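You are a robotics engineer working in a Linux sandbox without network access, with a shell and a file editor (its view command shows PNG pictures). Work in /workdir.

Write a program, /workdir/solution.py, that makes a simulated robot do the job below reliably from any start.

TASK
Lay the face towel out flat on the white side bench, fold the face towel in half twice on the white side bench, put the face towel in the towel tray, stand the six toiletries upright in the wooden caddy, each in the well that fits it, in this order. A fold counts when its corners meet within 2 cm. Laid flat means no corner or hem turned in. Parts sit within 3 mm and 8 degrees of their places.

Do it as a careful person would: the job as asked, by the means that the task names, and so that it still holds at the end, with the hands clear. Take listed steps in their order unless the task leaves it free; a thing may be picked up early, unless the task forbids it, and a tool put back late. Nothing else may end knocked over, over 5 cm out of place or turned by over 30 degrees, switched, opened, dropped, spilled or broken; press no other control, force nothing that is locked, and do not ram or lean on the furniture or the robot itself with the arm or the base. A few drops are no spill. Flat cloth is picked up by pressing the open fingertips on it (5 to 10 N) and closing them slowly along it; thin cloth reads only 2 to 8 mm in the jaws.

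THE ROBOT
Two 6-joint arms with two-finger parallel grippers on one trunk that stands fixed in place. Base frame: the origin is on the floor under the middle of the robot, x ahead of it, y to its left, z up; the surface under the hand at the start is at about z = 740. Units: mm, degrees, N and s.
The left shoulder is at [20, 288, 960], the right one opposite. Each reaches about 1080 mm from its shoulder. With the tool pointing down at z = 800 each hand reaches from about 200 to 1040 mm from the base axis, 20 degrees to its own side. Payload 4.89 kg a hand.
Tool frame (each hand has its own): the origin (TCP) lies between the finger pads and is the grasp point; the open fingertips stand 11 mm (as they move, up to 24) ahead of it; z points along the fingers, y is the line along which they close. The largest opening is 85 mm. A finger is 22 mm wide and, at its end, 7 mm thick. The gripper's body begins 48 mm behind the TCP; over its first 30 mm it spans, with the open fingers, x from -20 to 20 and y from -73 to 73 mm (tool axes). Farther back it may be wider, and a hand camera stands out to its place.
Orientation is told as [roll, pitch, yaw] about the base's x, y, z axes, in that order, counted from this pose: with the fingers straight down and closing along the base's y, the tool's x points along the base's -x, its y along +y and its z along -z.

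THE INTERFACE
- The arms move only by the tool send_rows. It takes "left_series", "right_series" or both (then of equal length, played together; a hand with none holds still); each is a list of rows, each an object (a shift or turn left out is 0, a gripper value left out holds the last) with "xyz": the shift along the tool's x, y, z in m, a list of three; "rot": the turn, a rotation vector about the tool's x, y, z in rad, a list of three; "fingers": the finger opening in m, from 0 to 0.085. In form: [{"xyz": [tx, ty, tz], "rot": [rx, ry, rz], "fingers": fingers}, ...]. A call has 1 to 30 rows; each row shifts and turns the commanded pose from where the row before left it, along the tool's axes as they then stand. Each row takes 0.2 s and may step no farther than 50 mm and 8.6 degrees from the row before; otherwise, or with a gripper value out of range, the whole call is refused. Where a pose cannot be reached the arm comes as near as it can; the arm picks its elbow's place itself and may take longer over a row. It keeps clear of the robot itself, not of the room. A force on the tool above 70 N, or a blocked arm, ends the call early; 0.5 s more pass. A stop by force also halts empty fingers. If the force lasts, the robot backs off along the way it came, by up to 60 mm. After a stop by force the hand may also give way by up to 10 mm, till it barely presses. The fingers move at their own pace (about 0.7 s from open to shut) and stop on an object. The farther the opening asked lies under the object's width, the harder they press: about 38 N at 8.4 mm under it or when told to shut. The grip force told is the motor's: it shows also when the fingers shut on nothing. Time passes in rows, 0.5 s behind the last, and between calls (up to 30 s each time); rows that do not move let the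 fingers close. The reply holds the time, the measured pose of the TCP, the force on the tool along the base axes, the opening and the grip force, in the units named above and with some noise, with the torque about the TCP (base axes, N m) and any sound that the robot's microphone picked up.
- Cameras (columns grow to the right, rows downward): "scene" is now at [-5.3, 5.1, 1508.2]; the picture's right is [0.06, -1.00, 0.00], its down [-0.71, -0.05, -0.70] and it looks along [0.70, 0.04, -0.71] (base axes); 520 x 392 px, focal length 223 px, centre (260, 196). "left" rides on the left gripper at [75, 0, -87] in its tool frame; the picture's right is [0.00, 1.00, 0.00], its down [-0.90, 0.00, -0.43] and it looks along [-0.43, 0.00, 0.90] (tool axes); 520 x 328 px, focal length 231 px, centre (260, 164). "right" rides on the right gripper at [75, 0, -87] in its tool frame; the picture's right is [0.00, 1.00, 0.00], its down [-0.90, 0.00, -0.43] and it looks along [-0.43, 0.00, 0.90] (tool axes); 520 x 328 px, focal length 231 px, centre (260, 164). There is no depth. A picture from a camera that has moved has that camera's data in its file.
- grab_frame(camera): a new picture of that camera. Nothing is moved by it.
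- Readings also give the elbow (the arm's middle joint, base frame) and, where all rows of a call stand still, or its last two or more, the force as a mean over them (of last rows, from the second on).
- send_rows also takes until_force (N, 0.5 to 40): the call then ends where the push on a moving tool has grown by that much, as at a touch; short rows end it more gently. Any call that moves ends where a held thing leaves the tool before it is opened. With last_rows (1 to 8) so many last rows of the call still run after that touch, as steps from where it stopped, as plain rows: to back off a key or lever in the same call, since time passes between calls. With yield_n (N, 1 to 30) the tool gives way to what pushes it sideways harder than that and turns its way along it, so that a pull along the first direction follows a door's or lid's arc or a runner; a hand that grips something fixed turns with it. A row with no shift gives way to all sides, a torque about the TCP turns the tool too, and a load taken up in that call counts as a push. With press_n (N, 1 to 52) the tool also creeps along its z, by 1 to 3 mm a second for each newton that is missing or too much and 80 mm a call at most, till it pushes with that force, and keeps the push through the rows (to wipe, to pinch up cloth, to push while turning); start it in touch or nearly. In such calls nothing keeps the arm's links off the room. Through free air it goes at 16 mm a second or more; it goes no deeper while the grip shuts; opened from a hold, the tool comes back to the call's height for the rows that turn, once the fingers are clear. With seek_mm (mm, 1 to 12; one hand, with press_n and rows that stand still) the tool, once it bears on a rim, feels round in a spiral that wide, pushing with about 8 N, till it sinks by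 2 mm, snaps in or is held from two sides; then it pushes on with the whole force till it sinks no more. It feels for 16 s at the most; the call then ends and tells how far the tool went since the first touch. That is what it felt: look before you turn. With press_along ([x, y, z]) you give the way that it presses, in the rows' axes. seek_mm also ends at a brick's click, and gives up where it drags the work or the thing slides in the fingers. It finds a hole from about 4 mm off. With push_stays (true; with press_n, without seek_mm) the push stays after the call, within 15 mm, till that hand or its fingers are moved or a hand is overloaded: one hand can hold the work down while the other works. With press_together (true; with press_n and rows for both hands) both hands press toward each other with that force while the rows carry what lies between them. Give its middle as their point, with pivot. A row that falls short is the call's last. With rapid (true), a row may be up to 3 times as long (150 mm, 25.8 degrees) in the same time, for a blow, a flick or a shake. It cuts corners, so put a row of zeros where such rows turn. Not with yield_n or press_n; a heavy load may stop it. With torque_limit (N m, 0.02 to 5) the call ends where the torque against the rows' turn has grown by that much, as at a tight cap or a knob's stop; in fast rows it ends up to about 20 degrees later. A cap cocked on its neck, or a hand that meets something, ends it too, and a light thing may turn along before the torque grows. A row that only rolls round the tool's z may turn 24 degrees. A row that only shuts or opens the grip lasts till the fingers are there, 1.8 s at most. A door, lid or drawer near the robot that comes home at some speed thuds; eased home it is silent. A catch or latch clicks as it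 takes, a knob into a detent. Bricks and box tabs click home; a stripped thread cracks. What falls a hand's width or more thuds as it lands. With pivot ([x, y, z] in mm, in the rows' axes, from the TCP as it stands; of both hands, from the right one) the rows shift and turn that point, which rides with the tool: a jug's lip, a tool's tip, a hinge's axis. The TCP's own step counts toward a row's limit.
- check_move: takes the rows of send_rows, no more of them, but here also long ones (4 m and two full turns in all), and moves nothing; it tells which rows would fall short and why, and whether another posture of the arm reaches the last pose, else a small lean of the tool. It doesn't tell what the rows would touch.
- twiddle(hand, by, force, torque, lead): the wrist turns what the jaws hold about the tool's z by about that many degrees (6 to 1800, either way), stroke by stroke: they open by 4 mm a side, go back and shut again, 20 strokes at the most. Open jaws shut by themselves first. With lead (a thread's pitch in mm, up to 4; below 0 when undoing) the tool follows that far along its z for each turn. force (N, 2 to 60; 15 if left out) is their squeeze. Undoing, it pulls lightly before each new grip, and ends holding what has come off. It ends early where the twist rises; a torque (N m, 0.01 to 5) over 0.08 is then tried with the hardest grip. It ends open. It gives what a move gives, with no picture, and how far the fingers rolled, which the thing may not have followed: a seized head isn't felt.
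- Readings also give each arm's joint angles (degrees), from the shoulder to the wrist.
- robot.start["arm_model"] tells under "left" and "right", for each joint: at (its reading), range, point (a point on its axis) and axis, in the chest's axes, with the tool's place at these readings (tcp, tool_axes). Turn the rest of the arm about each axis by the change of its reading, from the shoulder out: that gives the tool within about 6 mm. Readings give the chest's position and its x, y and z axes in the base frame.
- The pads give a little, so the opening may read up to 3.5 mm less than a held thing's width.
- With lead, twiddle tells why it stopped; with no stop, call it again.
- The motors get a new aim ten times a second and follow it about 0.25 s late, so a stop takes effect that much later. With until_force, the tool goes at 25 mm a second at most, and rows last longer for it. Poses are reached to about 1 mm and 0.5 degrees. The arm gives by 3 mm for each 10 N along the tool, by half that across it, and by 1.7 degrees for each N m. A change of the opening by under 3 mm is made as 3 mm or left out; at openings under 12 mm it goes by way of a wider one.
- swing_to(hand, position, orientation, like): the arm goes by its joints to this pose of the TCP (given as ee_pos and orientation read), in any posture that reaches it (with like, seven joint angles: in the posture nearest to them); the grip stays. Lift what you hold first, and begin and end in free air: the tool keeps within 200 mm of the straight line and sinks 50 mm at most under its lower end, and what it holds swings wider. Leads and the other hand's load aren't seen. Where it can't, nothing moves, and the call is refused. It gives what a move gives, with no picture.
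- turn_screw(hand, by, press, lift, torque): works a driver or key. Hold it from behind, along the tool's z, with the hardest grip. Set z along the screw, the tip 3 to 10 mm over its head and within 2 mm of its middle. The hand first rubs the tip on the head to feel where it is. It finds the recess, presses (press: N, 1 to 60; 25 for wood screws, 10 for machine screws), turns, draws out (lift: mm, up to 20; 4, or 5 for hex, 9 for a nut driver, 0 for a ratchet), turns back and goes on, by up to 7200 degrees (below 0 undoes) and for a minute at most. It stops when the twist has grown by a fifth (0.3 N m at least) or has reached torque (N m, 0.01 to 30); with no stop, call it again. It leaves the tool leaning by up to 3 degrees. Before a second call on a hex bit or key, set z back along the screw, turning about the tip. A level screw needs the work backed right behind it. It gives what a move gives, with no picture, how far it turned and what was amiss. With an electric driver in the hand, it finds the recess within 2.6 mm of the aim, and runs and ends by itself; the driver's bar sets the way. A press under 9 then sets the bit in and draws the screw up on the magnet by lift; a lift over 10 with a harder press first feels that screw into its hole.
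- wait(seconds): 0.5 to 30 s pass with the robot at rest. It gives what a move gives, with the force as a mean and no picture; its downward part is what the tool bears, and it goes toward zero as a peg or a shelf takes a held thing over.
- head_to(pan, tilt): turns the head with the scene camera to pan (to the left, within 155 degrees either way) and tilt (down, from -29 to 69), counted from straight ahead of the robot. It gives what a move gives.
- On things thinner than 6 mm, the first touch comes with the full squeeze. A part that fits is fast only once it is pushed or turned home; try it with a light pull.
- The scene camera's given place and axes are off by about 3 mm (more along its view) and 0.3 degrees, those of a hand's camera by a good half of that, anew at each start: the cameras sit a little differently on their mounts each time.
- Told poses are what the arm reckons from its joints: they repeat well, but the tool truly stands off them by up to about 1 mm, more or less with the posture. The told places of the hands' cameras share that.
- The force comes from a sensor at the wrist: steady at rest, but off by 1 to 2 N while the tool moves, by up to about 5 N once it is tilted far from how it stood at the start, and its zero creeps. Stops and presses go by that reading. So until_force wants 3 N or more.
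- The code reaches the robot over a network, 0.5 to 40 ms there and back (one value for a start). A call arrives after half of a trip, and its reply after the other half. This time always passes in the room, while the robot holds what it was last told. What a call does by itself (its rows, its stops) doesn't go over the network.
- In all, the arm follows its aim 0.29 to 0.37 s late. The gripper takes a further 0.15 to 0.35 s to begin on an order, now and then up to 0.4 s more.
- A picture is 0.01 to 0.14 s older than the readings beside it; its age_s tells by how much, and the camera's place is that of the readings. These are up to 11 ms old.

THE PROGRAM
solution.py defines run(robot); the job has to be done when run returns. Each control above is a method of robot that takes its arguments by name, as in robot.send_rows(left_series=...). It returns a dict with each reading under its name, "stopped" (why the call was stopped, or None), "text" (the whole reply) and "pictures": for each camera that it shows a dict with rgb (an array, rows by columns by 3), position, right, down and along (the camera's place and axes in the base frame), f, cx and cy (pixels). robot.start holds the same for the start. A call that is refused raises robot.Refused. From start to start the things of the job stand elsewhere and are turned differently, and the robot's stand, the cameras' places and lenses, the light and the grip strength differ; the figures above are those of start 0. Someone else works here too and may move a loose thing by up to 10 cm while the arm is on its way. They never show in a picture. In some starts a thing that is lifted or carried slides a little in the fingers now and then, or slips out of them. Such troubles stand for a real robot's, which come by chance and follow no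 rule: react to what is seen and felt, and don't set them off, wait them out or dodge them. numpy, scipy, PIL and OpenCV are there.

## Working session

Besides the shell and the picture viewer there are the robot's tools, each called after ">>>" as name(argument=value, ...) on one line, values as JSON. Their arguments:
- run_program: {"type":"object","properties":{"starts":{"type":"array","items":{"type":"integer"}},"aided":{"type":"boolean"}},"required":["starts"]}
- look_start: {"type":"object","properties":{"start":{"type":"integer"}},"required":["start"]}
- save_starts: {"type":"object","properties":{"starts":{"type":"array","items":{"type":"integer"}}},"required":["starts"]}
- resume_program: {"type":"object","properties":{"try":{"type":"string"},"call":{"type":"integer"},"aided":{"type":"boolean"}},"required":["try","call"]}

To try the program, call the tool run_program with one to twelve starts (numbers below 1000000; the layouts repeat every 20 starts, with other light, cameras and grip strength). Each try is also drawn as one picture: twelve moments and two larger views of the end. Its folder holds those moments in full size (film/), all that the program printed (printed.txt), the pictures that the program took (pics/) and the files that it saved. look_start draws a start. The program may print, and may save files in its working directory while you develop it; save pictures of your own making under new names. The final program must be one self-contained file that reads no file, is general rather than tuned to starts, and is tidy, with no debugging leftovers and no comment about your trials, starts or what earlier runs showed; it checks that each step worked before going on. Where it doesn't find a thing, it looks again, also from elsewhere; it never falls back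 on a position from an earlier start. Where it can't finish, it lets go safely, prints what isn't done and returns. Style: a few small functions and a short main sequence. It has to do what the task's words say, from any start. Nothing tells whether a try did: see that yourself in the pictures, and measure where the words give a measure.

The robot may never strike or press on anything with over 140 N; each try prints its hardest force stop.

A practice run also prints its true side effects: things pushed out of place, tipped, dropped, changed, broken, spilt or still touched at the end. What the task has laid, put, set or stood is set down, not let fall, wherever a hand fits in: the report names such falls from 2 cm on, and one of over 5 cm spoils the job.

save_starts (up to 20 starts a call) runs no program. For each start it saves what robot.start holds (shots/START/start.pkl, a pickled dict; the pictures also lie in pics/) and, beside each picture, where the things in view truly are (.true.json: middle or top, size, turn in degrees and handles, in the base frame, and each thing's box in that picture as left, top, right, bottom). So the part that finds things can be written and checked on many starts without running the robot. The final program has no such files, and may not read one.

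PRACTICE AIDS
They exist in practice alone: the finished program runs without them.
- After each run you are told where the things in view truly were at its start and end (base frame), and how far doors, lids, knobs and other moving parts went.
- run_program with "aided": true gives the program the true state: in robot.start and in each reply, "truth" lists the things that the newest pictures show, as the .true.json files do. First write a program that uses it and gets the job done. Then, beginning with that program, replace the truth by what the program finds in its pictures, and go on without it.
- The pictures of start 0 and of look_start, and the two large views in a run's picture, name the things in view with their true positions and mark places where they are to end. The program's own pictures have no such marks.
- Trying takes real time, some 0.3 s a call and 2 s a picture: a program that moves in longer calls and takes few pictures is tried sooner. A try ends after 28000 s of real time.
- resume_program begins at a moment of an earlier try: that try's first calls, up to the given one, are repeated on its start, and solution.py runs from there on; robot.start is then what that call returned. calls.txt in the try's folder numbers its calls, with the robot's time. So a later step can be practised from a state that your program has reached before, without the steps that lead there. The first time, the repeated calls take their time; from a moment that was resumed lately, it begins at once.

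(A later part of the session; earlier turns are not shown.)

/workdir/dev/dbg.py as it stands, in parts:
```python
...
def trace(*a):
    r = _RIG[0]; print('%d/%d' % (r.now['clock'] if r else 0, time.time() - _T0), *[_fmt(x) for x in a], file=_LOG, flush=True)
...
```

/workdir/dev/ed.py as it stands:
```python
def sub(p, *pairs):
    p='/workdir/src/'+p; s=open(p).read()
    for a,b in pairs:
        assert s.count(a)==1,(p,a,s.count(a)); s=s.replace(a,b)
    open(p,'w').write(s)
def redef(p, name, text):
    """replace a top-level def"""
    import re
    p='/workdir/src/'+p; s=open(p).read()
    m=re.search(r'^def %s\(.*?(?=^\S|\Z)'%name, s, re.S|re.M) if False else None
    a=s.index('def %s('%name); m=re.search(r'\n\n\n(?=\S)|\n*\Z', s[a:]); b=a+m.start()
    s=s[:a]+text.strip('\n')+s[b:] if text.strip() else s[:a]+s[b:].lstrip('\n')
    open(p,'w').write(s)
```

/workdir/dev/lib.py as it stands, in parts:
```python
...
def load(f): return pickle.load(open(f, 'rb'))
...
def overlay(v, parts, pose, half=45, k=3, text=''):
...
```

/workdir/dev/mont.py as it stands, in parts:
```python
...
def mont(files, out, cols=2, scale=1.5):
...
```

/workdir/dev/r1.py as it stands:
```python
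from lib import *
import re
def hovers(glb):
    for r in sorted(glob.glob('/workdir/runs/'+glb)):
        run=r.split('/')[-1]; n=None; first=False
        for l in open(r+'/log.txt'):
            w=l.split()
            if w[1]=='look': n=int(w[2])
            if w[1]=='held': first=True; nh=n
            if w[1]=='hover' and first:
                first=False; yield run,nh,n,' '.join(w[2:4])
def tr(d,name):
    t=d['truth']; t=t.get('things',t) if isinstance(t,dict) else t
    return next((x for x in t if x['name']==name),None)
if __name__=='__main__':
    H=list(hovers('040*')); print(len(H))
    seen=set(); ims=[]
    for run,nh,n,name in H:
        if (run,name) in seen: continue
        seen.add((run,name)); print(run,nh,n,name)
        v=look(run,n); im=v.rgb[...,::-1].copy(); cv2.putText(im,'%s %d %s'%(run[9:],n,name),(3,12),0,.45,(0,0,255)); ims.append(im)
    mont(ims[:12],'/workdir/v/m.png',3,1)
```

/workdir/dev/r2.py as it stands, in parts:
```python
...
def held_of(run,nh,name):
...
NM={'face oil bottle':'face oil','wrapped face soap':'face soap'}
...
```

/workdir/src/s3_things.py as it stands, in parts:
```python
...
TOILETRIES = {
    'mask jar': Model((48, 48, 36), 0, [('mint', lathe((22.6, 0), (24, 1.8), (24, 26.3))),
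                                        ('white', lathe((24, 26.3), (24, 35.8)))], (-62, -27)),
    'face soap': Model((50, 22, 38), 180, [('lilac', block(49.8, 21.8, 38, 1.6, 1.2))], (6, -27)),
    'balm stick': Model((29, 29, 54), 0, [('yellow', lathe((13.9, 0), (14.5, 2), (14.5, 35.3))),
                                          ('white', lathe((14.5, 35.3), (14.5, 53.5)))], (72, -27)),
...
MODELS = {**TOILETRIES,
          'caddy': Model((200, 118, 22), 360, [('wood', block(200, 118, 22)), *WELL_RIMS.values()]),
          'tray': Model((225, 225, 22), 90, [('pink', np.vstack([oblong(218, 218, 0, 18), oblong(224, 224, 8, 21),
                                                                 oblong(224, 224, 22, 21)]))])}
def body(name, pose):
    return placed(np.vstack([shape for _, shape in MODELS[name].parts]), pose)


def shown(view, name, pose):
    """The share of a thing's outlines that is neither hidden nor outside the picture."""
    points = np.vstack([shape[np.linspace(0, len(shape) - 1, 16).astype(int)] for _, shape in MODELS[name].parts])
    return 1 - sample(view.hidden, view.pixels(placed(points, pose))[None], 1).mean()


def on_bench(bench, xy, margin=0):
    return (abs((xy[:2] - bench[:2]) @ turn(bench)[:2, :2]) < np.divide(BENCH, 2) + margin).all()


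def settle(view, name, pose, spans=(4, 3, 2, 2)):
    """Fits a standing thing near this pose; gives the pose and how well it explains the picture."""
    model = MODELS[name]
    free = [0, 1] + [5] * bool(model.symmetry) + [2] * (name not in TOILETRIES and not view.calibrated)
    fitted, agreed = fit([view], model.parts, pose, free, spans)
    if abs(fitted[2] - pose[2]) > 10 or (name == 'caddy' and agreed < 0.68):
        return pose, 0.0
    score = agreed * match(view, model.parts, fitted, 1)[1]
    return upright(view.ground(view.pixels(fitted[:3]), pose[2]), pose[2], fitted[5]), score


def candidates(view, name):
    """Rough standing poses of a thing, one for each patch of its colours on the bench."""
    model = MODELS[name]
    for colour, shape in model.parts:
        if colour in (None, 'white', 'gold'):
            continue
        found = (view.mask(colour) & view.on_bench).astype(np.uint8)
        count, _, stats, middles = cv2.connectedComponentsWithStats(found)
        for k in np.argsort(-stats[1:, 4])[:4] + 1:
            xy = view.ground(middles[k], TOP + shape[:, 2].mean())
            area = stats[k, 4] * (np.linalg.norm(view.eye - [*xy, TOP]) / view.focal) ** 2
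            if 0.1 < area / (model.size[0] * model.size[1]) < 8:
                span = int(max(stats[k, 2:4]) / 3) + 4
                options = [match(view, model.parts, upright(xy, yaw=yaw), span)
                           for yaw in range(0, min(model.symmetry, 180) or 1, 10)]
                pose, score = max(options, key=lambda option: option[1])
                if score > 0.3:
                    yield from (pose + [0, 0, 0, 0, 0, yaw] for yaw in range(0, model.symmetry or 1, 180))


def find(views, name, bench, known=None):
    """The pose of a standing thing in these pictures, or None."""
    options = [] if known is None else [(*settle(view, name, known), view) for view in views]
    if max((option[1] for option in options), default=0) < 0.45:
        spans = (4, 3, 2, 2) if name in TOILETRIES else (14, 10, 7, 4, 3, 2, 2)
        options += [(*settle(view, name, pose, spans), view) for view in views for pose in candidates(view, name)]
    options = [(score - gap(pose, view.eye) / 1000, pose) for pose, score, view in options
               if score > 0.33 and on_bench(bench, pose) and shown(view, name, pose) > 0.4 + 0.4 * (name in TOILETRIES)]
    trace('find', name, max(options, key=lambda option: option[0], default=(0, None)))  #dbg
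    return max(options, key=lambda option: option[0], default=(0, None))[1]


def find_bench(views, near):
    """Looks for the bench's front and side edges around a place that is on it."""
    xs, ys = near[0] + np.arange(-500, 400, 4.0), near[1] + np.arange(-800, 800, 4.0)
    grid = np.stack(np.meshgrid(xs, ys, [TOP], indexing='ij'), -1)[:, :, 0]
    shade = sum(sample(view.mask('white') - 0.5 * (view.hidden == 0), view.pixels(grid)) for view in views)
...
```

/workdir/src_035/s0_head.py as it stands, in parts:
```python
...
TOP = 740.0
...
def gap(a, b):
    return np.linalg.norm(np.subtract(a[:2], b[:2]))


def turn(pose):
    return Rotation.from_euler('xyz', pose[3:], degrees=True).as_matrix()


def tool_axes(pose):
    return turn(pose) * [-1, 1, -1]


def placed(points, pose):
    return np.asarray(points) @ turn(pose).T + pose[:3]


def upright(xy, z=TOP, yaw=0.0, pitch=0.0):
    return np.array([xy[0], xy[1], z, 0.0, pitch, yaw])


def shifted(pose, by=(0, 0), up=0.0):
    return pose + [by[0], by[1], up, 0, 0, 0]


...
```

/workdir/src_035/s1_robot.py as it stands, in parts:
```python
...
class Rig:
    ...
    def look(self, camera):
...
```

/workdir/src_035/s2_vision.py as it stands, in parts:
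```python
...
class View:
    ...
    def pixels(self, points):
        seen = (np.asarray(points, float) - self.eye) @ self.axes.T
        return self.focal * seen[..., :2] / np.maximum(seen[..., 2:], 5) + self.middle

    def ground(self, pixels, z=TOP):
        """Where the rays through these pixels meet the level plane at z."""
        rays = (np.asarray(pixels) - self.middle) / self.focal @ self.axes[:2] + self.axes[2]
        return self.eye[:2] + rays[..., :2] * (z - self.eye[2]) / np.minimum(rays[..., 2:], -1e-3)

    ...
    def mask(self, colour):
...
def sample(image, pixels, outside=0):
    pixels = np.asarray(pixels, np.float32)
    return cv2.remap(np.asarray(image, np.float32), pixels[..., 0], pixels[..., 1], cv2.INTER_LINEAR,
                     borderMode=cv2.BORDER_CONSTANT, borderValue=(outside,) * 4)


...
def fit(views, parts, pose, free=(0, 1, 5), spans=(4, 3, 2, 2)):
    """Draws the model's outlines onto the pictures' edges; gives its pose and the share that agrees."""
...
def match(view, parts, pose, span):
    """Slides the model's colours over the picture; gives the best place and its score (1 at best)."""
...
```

```bash
cd /workdir/dev; sed -n 1,60p ../runs/040_start48/calls.txt | cut -c1-200 | sed -n 20,40p; cat > r5.py <<'EOF'
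from r1 import *
E=[]
for n in range(6,150):
    f=glob.glob('/workdir/runs/040_start48/look_%03d_right*'%n)
    if not f: continue
    d=load(f[0]); l=d['last']; p=np.r_[l['right_ee_pos'],l['right_orientation']]; A=tool_axes(p)
    pic=d['pic']; C=np.array([pic['right'],pic['down'],pic['along']])
    E.append(np.r_[(np.array(pic['position'])-p[:3])@A, Rotation.from_matrix(C@A).as_euler('xyz',degrees=True)])
E=np.array(E); np.set_printoptions(precision=3); print(E[:12]); print(E.mean(0),E.std(0)); print(pic['position'],pic['right'],l['right_ee_pos'],l['right_orientation'], l.keys())
EOF
python3 r5.py
```

```text
20 26.0 s wait
21 26.0 s grab_frame
22 29.9 s send_rows
23 31.9 s send_rows
24 33.0 s wait
25 33.0 s grab_frame
26 37.5 s send_rows
27 39.7 s send_rows
28 40.7 s wait
29 40.8 s grab_frame
30 42.3 s send_rows
31 43.1 s send_rows
32 45.5 s send_rows
33 45.6 s grab_frame
34 46.8 s send_rows
35 48.0 s send_rows
36 49.1 s wait
37 49.1 s grab_frame
38 54.4 s send_rows
39 55.4 s wait
40 55.4 s grab_frame
[[ 75.519  -0.109 -86.865  -0.057  25.442 -90.038]
 [ 75.396   0.252 -87.263   0.055  25.44  -89.984]
 [ 74.889   0.31  -87.131   0.095  25.605 -90.008]
 [ 75.303   0.482 -86.837   0.03   25.458 -89.989]
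 [ 75.2     0.283 -86.9     0.041  25.476 -89.983]
 [ 75.706   0.357 -86.836   0.023  25.46  -90.06 ]
 [ 75.455   0.557 -86.768   0.029  25.404 -90.047]
 [ 75.354   0.258 -87.068   0.041  25.376 -90.047]
 [ 75.512   0.061 -86.875   0.07   25.463 -89.976]
 [ 75.684   0.363 -87.104   0.031  25.4   -90.043]
 [ 75.234   0.516 -87.007   0.084  25.473 -89.97 ]
 [ 75.176   0.42  -87.165   0.019  25.413 -90.002]]
[ 75.382   0.426 -87.006   0.06   25.454 -90.013] [0.189 0.191 0.18  0.042 0.034 0.031]
[ 536.3 -317.4  870.4] [-0.528  0.849  0.001] [600.4, -278.4, 783.1] [0.0, 0.0, 31.9] dict_keys(['stopped', 'text', 'clock', 'left_ee_pos', 'left_orientation', 'left_force', 'left_mean force', 'left_torque', 'left_gripper_width', 'left_grip_force', 'left_joint angles', 'left_elbow', 'right_ee_pos', 'right_orientation', 'right_force', 'right_mean force', 'right_torque', 'right_gripper_width', 'right_grip_force', 'right_joint angles', 'right_elbow', 'chest position', 'chest axes', 'head pan, tilt', 'truth'])
```

```bash
cd /workdir/dev; cat > r6.py <<'EOF'
import glob,re,numpy as np
np.set_printoptions(precision=2,suppress=True)
pairs=[];trip=[]; drift=[]
for f in glob.glob('/workdir/runs/040*/log.txt'):
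    prev=None; pp=None
    for l in open(f):
        w=l.split()
        if w[1]=='move':
            m=re.findall(r'r\[([-0-9.,]*)\]',l)
            if w[2]=='None' and len(m)==2 and ' l[' not in l:
                e=np.array(eval(m[1]))
                if abs(e).max()<3:
                    if prev is not None: pairs.append((prev,e))
                    if pp is not None and prev is not None: trip.append((pp,e))
                    pp=prev; prev=e; continue
            prev=pp=None
        elif w[1] in('look','gripped'): prev=pp=None
P=np.array(pairs); print(len(P),P[:,0].std(0),P[:,1].std(0),[np.corrcoef(P[:,0,k],P[:,1,k])[0,1].round(2) for k in range(3)], P[:,1].mean(0))
P=np.array(trip); print(len(P),[np.corrcoef(P[:,0,k],P[:,1,k])[0,1].round(2) for k in range(3)])
EOF
python3 r6.py; python3 - <<'EOF'
import sys; sys.path.insert(0,'/workdir/dev')
from r1 import *
d=load(glob.glob('/workdir/runs/040_start48/look_011*')[0]); print(d['last']['text'][:1500])
EOF
```

```text
429 [0.56 0.76 0.77] [0.43 0.42 0.61] [np.float64(-0.27), np.float64(-0.22), np.float64(-0.11)] [0.01 0.01 0.11]
36 [np.float64(-0.32), np.float64(-0.07), np.float64(0.05)]
clock: 40.7
left_ee_pos: [499.5, 467.9, 1049.6]
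left_orientation: [0.2, -0.1, 0.1]
left_force: [0.5, -0.3, -0.1]
left_mean force: [0.3, -0.16, 0.1]
left_torque: [0.05, 0.08, 0.0]
left_gripper_width: 85.2
left_grip_force: 0.1
left_joint angles: [-23.8, -8.2, 0.0, 111.4, 103.4, 90.1, -23.7]
left_elbow: [7.1, 389.0, 1380.9]
right_ee_pos: [864.2, -246.2, 816.2]
right_orientation: [0.1, 0.2, -0.3]
right_force: [-1.0, -0.5, -0.9]
right_mean force: [-1.03, -0.51, -0.89]
right_torque: [0.06, -0.13, 0.0]
right_gripper_width: 47.2
right_grip_force: 24.1
right_joint angles: [2.8, 55.0, 0.0, 56.7, 111.6, 89.9, 3.1]
right_elbow: [407.9, -395.9, 1204.1]
chest position: [-0.1, 0.1, 960.0]
chest axes: [[1.0, 0.0, 0.0], [0.0, 1.0, 0.0], [0.0, 0.0, 1.0]]
head pan, tilt: [2.8, 39.2]
```

```bash
cd /workdir/dev; cat > r7.py <<'EOF'
from r2 import *
INV={v:k for k,v in NM.items()}
ims=[]
for run,nh,n,name in hovers('040*'):
    v=look(run,n)
    if v.d['last']['right_gripper_width']<5: continue
    parts,base,ag=held_of(run,nh,name)
    b=v.eye+base@v.axes; pose=upright(b,b[2],v.tool['right'][5])
    t=tr(v.d,INV.get(name,name)); h=TOILETRIES[name].size[2]
    t0=tr(look(run,nh).d,INV.get(name,name))
    err=(np.array(t['centre'])-[0,0,h/2]-b)@turn(pose)
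    opts=[fit([v],parts,shifted(pose,up=-s),(2,)) for s in range(0,30,4)]
    sc=[a*match(v,parts,p,1)[1] for p,a in opts]; k=int(np.argmax(sc))
    if abs(err[2])>1.2 or t.get('tilt',0)>0 or opts[k][1]<0.6 or abs(opts[k][0][2]-b[2])>1:
        print(run[9:],n,name[-5:],'pitch %.0f'%v.tool['right'][4],'true err',err,'tilt',t.get('tilt'),'fit z %.1f ag %.2f (held %.2f) sc %.2f'%(opts[k][0][2]-b[2],opts[k][1],ag,sc[k]),'| k0 %.1f %.2f'%(opts[0][0][2]-b[2],sc[0]))
        if opts[k][1]<0.7: ims.append(overlay(v,parts,opts[k][0],70,2,'%s %d'%(run[9:],n)))
mont(ims[:15],'/workdir/v/m.png',5,1)
EOF
python3 r7.py
```

```text
42 20  soap pitch -0 true err [ 1.2  0.5 -3.8] tilt 0 fit z -3.3 ag 0.96 (held 0.96) sc 0.94 | k0 -3.3 0.94
42 93  soap pitch -0 true err [ 0.8  0.  -3.3] tilt 0 fit z -3.2 ag 1.00 (held 0.96) sc 0.98 | k0 -3.2 0.98
42 149  soap pitch -0 true err [ 0.6 -0.  -2.4] tilt 0 fit z -1.9 ag 0.94 (held 1.00) sc 0.92 | k0 -1.9 0.92
42 166  soap pitch 0 true err [0.4 0.4 0.2] tilt 1 fit z 0.4 ag 0.85 (held 0.98) sc 0.83 | k0 0.4 0.83
42 209  soap pitch -0 true err [ 0.5 -0.2 -2. ] tilt 0 fit z -1.8 ag 0.98 (held 0.98) sc 0.96 | k0 -1.8 0.96
42 225  soap pitch -0 true err [0.7 0.4 0.1] tilt 1 fit z 0.2 ag 0.98 (held 1.00) sc 0.96 | k0 0.2 0.96
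50 28 stick pitch -24 true err [0.2 0.7 0.7] tilt 0 fit z -0.1 ag 0.59 (held 0.88) sc 0.54 | k0 -0.1 0.54
50 35 stick pitch -24 true err [0.8 0.6 0.1] tilt 1 fit z 0.6 ag 0.71 (held 0.93) sc 0.64 | k0 0.6 0.64
50 56 stick pitch -24 true err [0.4 0.4 0.7] tilt 0 fit z 0.2 ag 0.57 (held 0.91) sc 0.52 | k0 0.2 0.49
50 190 ottle pitch -8 true err [ 0.5  0.9 -2. ] tilt 0 fit z -2.0 ag 1.00 (held 0.97) sc 0.94 | k0 -2.0 0.94
50 242 ottle pitch -8 true err [0.2 0.9 0.4] tilt 1 fit z 0.1 ag 0.84 (held 1.00) sc 0.69 | k0 0.1 0.69
61 15 k jar pitch 0 true err [0.2 1.4 0.2] tilt 1 fit z -0.0 ag 0.93 (held 0.90) sc 0.82 | k0 -0.0 0.82
61 20  soap pitch 0 true err [  0.4   0.4 -11. ] tilt 3 fit z -11.9 ag 0.68 (held 0.94) sc 0.48 | k0 -5.5 0.38
61 32 stick pitch 16 true err [-0.2  0.1  0.2] tilt 1 fit z -0.4 ag 0.91 (held 0.79) sc 0.88 | k0 -0.4 0.88
61 94 brush pitch 0 true err [-1.7  0.8 -5.6] tilt 0 fit z -8.8 ag 0.44 (held 0.86) sc 0.29 | k0 0.8 0.13
61 196 brush pitch 0 true err [ 0.4 -0.3 -2. ] tilt 0 fit z -1.3 ag 0.74 (held 0.81) sc 0.37 | k0 -1.3 0.37
76 40  soap pitch 0 true err [0.8 0.1 0. ] tilt 1 fit z 0.6 ag 0.84 (held 1.00) sc 0.82 | k0 0.6 0.82
97 32  soap pitch 0 true err [ 0.6 -0.7 -0.2] tilt 1 fit z 0.1 ag 0.98 (held 0.98) sc 0.96 | k0 0.1 0.96
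97 60  soap pitch 0 true err [ 0.6 -1.1 -5. ] tilt 0 fit z -5.0 ag 0.94 (held 1.00) sc 0.92 | k0 -5.0 0.92
97 66  soap pitch 0 true err [ 0.4 -0.1 -2.3] tilt 0 fit z -2.3 ag 0.94 (held 1.00) sc 0.92 | k0 -2.3 0.92
97 94  soap pitch 0 true err [ 0.4 -1.1 -4.1] tilt 1 fit z -3.8 ag 0.92 (held 0.96) sc 0.90 | k0 -3.9 0.88
97 100  soap pitch 0 true err [ 0.6 -1.1 -3.5] tilt 0 fit z -3.6 ag 0.69 (held 1.00) sc 0.67 | k0 -3.6 0.63
97 141  soap pitch -0 true err [ 0.2 -0.1  0.3] tilt 1 fit z 0.2 ag 0.96 (held 0.98) sc 0.93 | k0 0.2 0.89
97 162  soap pitch 0 true err [ 0.6 -0.4  0.1] tilt 1 fit z 0.3 ag 0.85 (held 0.98) sc 0.83 | k0 0.3 0.83
97 169  soap pitch 0 true err [ 0.6 -0.6 -3.5] tilt 0 fit z -3.9 ag 0.86 (held 0.96) sc 0.84 | k0 -3.9 0.84
```

View /workdir/v/m.png

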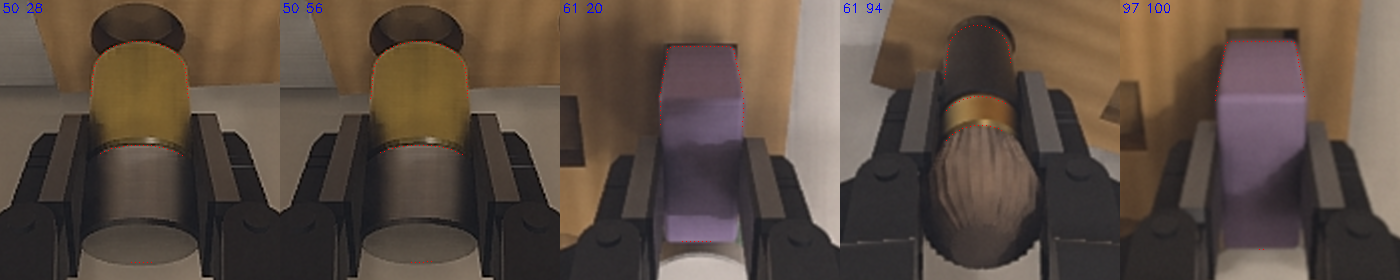

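```bash
cd /workdir; cp -r src src_040; cd dev; cat > /tmp/e1.py <<'EOF'
import sys; sys.path.insert(0,'/workdir/dev')
from ed import *
redef('s3_things.py','settle','''
def lies(pose):
    return abs(pose[3:5]).max() > 45


@functools.lru_cache(None)
def extent(name, roll, pitch):
    """The low and the high corner of the box around a thing that is tipped like this."""
    points = body(name, np.array([0, 0, 0, roll, pitch, 0]))
    return points.min(0), points.max(0)


def settle(view, name, pose, spans=(4, 3, 2, 2)):
    """Fits a thing near this pose; gives the pose and how well it explains the picture."""
    model = MODELS[name]
    free = [0, 1] + [5] * bool(model.symmetry or lies(pose)) + [2] * (name not in TOILETRIES and not view.calibrated)
    fitted, agreed = fit([view], model.parts, pose, free, spans)
    if abs(fitted[2] - pose[2]) > 10 or (name == 'caddy' and agreed < 0.68):
        return pose, 0.0
    score = agreed * match(view, model.parts, fitted, 1)[1]
    return np.r_[view.ground(view.pixels(fitted[:3]), pose[2]), pose[2], fitted[3:]], score
''')
redef('s3_things.py','candidates','''
def candidates(view, name, tip):
    """Rough poses of a thing that rests with this roll and pitch, one for each patch of its colours on the bench."""
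    model = MODELS[name]
    period = 360 if any(tip) else min(model.symmetry, 180) or 1
    poses = [np.array([0, 0, TOP - extent(name, *tip)[0][2], *tip, yaw]) for yaw in range(0, period, 10)]
    for colour, shape in model.parts:
        if colour in (None, 'white', 'gold'):
            continue
        found = (view.mask(colour) & view.on_bench).astype(np.uint8)
        _, _, stats, middles = cv2.connectedComponentsWithStats(found)
        for k in np.argsort(-stats[1:, 4])[:4] + 1:
            xy = view.ground(middles[k], placed(shape.mean(0), poses[0])[2])
            area = stats[k, 4] * (np.linalg.norm(view.eye - [*xy, TOP]) / view.focal) ** 2
            if 0.1 < area / (model.size[0] * model.size[1]) < 8:
                span = int(max(stats[k, 2:4]) / 3) + 4
                pose, score = max((match(view, model.parts, shifted(p, xy - placed(shape.mean(0), p)[:2]), span)
                                   for p in poses), key=lambda option: option[1])
                if score > 0.3:
                    yield from (pose + [0, 0, 0, 0, 0, yaw] for yaw in range(0, model.symmetry or 1, period))
''')
sub('s3_things.py',("for yaw in range(0, model.symmetry or 1, period))","for yaw in range(0, model.symmetry or 1, 180))"))
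redef('s3_things.py','find','''
def find(views, name, bench, known=None):
    """The pose of a thing in these pictures, or None; a toiletry that is not where it was may have tipped over."""
    options = [] if known is None else [(*settle(view, name, known), view) for view in views]
    tips = [(0, 0)]
    if name in TOILETRIES and (known is None or any(shown(view, name, known) > 0.8 for view in views)):
        tips += [(0, 90)] + [(90, 0)] * (MODELS[name].symmetry == 180)
    if max((option[1] for option in options), default=0) < 0.45:
        spans = (4, 3, 2, 2) if name in TOILETRIES else (14, 10, 7, 4, 3, 2, 2)
        options += [(*settle(view, name, pose, spans), view)
                    for view in views for tip in tips for pose in candidates(view, name, tip)]
    options = [(score - gap(pose, view.eye) / 1000, pose) for pose, score, view in options
               if score > 0.33 and on_bench(bench, pose) and shown(view, name, pose) > 0.4 + 0.4 * (name in TOILETRIES)]
    trace('find', name, max(options, key=lambda option: option[0], default=(0, None)))  #dbg
    return max(options, key=lambda option: option[0], default=(0, None))[1]
''')
sub('s3_things.py',('''            model = MODELS[name]
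            local = (points - pose[:3]) @ turn(pose)
            aside = ((abs(local[:, :2]) - np.divide(model.size[:2], 2)).max(1) if model.symmetry
                     else np.hypot(local[:, 0], local[:, 1]) - model.size[0] / 2 - 2)
            above = local[:, 2] - model.size[2]
''','''            low, high = extent(name, *pose[3:5])
            local = (points - pose[:3]) @ turn(upright(pose, yaw=pose[5]))
            aside = (np.maximum(low - local, local - high)[:, :2].max(1) if MODELS[name].symmetry or lies(pose)
                     else np.hypot(local[:, 0], local[:, 1]) - MODELS[name].size[0] / 2 - 2)
            above = local[:, 2] - high[2]
'''))
EOF
python3 /tmp/e1.py; cat > r8.py <<'EOF'
# offline test of find over all pictures: errors vs truth
from r1 import *
import collections
INV={'face oil':'face oil bottle','face soap':'wrapped face soap'}
def true_pose(t,name):
    return np.array(t['centre']), t.get('tilt',0)
stats=collections.Counter(); T=0;N=0
for r in sorted(glob.glob('/workdir/runs/'+sys.argv[1])):
    run=r.split('/')[-1]
    for n in range(3,len(glob.glob(r+'/look_*')),int(sys.argv[2])):
        v=look(run,n)
        if v.d['last']['right_gripper_width']<60 and v.d['last']['right_grip_force']>5: continue
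        for name in TOILETRIES:
            t=tr(v.d,INV.get(name,name))
            if t is None: continue
            c=np.array(t['centre']); h=TOILETRIES[name].size[2]; lying=t.get('tilt',0)>45
            if not lying and c[2]-h/2>743: continue
            t0=time.time(); p=find([v],name,v.d['bench']); T+=time.time()-t0; N+=1
            if p is None:
                vis=sample(v.hidden,v.pixels(c+np.array([[0,0,0],[25,25,0],[-25,25,0],[25,-25,0],[-25,-25,0],[0,0,h/2]]))[None],1).max()==0
                stats[name,lying,'missed' if vis else 'unseen']+=1
                if vis and lying and c[2]>700: print('missed lying',run,n,name)
                continue
            m=placed([0,0,h/2],p); ok=gap(m,c)<12 and lies(p)==lying
            stats[name,lying,'ok' if ok else 'WRONG']+=1
            if not ok: print(run,n,name,'found',p,'%.2f'%settle(v,name,p)[1],'true',c,t.get('tilt'))
print(T/N); [print(k,x) for k,x in sorted(stats.items())]
EOF
(python3 r8.py '040_start[45]*' 5 > /tmp/a.txt &  python3 r8.py '040_start[679]*' 4 > /tmp/b.txt; wait); cat /tmp/a.txt /tmp/b.txt | cut -c1-150
```

```text
missed lying 040_start50 123 mask brush
0.25924028232896684
('balm stick', False, 'missed') 6
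('balm stick', False, 'ok') 19
('balm stick', False, 'unseen') 20
('balm stick', True, 'unseen') 30
('face oil', False, 'ok') 26
('face oil', False, 'unseen') 35
('face soap', False, 'missed') 2
('face soap', False, 'ok') 30
('face soap', False, 'unseen') 23
('mask brush', False, 'ok') 34
('mask brush', False, 'unseen') 28
('mask brush', True, 'missed') 1
('mask brush', True, 'ok') 15
('mask brush', True, 'unseen') 6
('mask jar', False, 'missed') 1
('mask jar', False, 'ok') 2
('mask jar', False, 'unseen') 4
('toner bottle', False, 'ok') 41
('toner bottle', False, 'unseen') 44
missed lying 040_start61 115 face soap
missed lying 040_start61 143 face oil
missed lying 040_start61 147 face oil
missed lying 040_start61 159 face oil
missed lying 040_start61 163 face oil
missed lying 040_start61 187 face oil
missed lying 040_start61 191 face oil
missed lying 040_start61 203 face oil
missed lying 040_start61 207 face soap
missed lying 040_start61 207 face oil
0.2531707136542203
('balm stick', False, 'missed') 1
('balm stick', False, 'ok') 9
('balm stick', False, 'unseen') 23
('face oil', False, 'missed') 2
('face oil', False, 'ok') 13
('face oil', False, 'unseen') 48
('face oil', True, 'missed') 8
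('face oil', True, 'unseen') 9
('face soap', False, 'ok') 38
('face soap', False, 'unseen') 15
('face soap', True, 'missed') 2
('face soap', True, 'ok') 29
('face soap', True, 'unseen') 10
('mask brush', False, 'ok') 42
('mask brush', False, 'unseen') 28
('mask jar', False, 'ok') 2
('mask jar', False, 'unseen') 6
('toner bottle', False, 'ok') 17
('toner bottle', False, 'unseen') 47
```

```bash
cd /workdir/dev; cat > r9.py <<'EOF'
from r1 import *
ims=[]
last=None
for n in range(3,221):
    v=look('040_start61',n); t=tr(v.d,'face oil bottle')
    if t and str(t)!=last: print(n,t); last=str(t)
for n in (66,67,68,69,143,147,159,207):
    v=look('040_start61',n); im=v.rgb[...,::-1].copy(); cv2.putText(im,'%d'%(n),(3,12),0,.45,(0,0,255)); ims.append(im)
mont(ims,'/workdir/v/m.png',3,1)
EOF
python3 r9.py; grep -n -A28 "look 66 " ../runs/040_start61/log.txt | grep -v find | cut -c1-150
```

```text
3 {'name': 'face oil bottle', 'centre': [489.0, -520.0, 777.0], 'size': [28.0, 28.0, 75.0], 'yaw': 83.0, 'tilt': 0, 'foot_top_z': [740.0, 815.0]}
65 {'name': 'face oil bottle', 'centre': [489.0, -520.0, 778.0], 'size': [28.0, 28.0, 75.0], 'yaw': 84.0, 'tilt': 0, 'foot_top_z': [740.0, 815.0]}
66 {'name': 'face oil bottle', 'centre': [857.0, -286.0, 814.0], 'size': [28.0, 28.0, 75.0], 'yaw': 161.0, 'tilt': 0, 'foot_top_z': [776.0, 851.0]}
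67 {'name': 'face oil bottle', 'centre': [856.0, -285.0, 787.0], 'size': [28.0, 28.0, 75.0], 'yaw': 161.0, 'tilt': 0, 'foot_top_z': [749.0, 824.0]}
68 {'name': 'face oil bottle', 'centre': [503.0, -255.0, 799.0], 'size': [28.0, 28.0, 75.0], 'yaw': 161.0, 'tilt': 0, 'foot_top_z': [762.0, 837.0]}
137 {'name': 'face oil bottle', 'centre': [488.0, -310.0, 759.0], 'size': [28.0, 28.0, 75.0], 'yaw': 169.0, 'tilt': 115, 'foot_top_z': [730.0, 789.0]}
348:211/337 look 66 right
353-211/337 hover face oil 0.00 [0.00,0.16,0.37] 0.70 0.77 0.17 0.67
354-212/340 move None r[857,-286,810,-0.20,0.20,-18.9] r[-0.16,0.24,-0.35]
355-215/344 move None r[857,-286,791,-0.20,0.20,-18.9] r[0.24,0.14,1.1]
356-215/344 lowered [0,0] [0.24,0.14,-0.45] [0.10,0.20,2.4]
357-215/345 look 67 right
358-215/345 hover face oil 0.00 [0.00,0.14,0.38] 0.32 0.77 0.23 0.35
359-215/345 travel 19.3 3
360-219/354 move None r[504,-255,848,0.00,0.20,-18.5] r[-1.7,0.19,-2.1]
361-221/358 move None r[504,-255,813,0.00,0.20,-18.5] r[0.34,0.19,-0.58]
362-223/361 move stopped in row 5 (right hand): the force on the tool changed by as much as was asked; the commanded pose now lies on the row's line, 
363-223/361 aside [0.54,0.09,22.3] 28.0
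364-225/364 move None r[504,-255,880,0.00,0.20,-18.5] r[0.30,0.30,0.30]
365-226/366 look 68 right
366-226/366 after face oil False False [[503,-255,799],161]
367-229/370 move None l[624,105,1080,0.00,10.0,0.00] r[624,-355,1080,0.00,10.0,0.00] l[-0.27,0.02,0.30] r[-0.95,-0.78,-0.30]
368-229/370 look 69 left
369-229/371 look 70 right
375-231/374 move None l[684,275,1080,0.00,10.0,0.00] r[684,-215,1080,0.00,10.0,0.00] l[0.09,0.50,-0.60] r[0.40,0.40,0.40]
376-231/375 look 71 left
```

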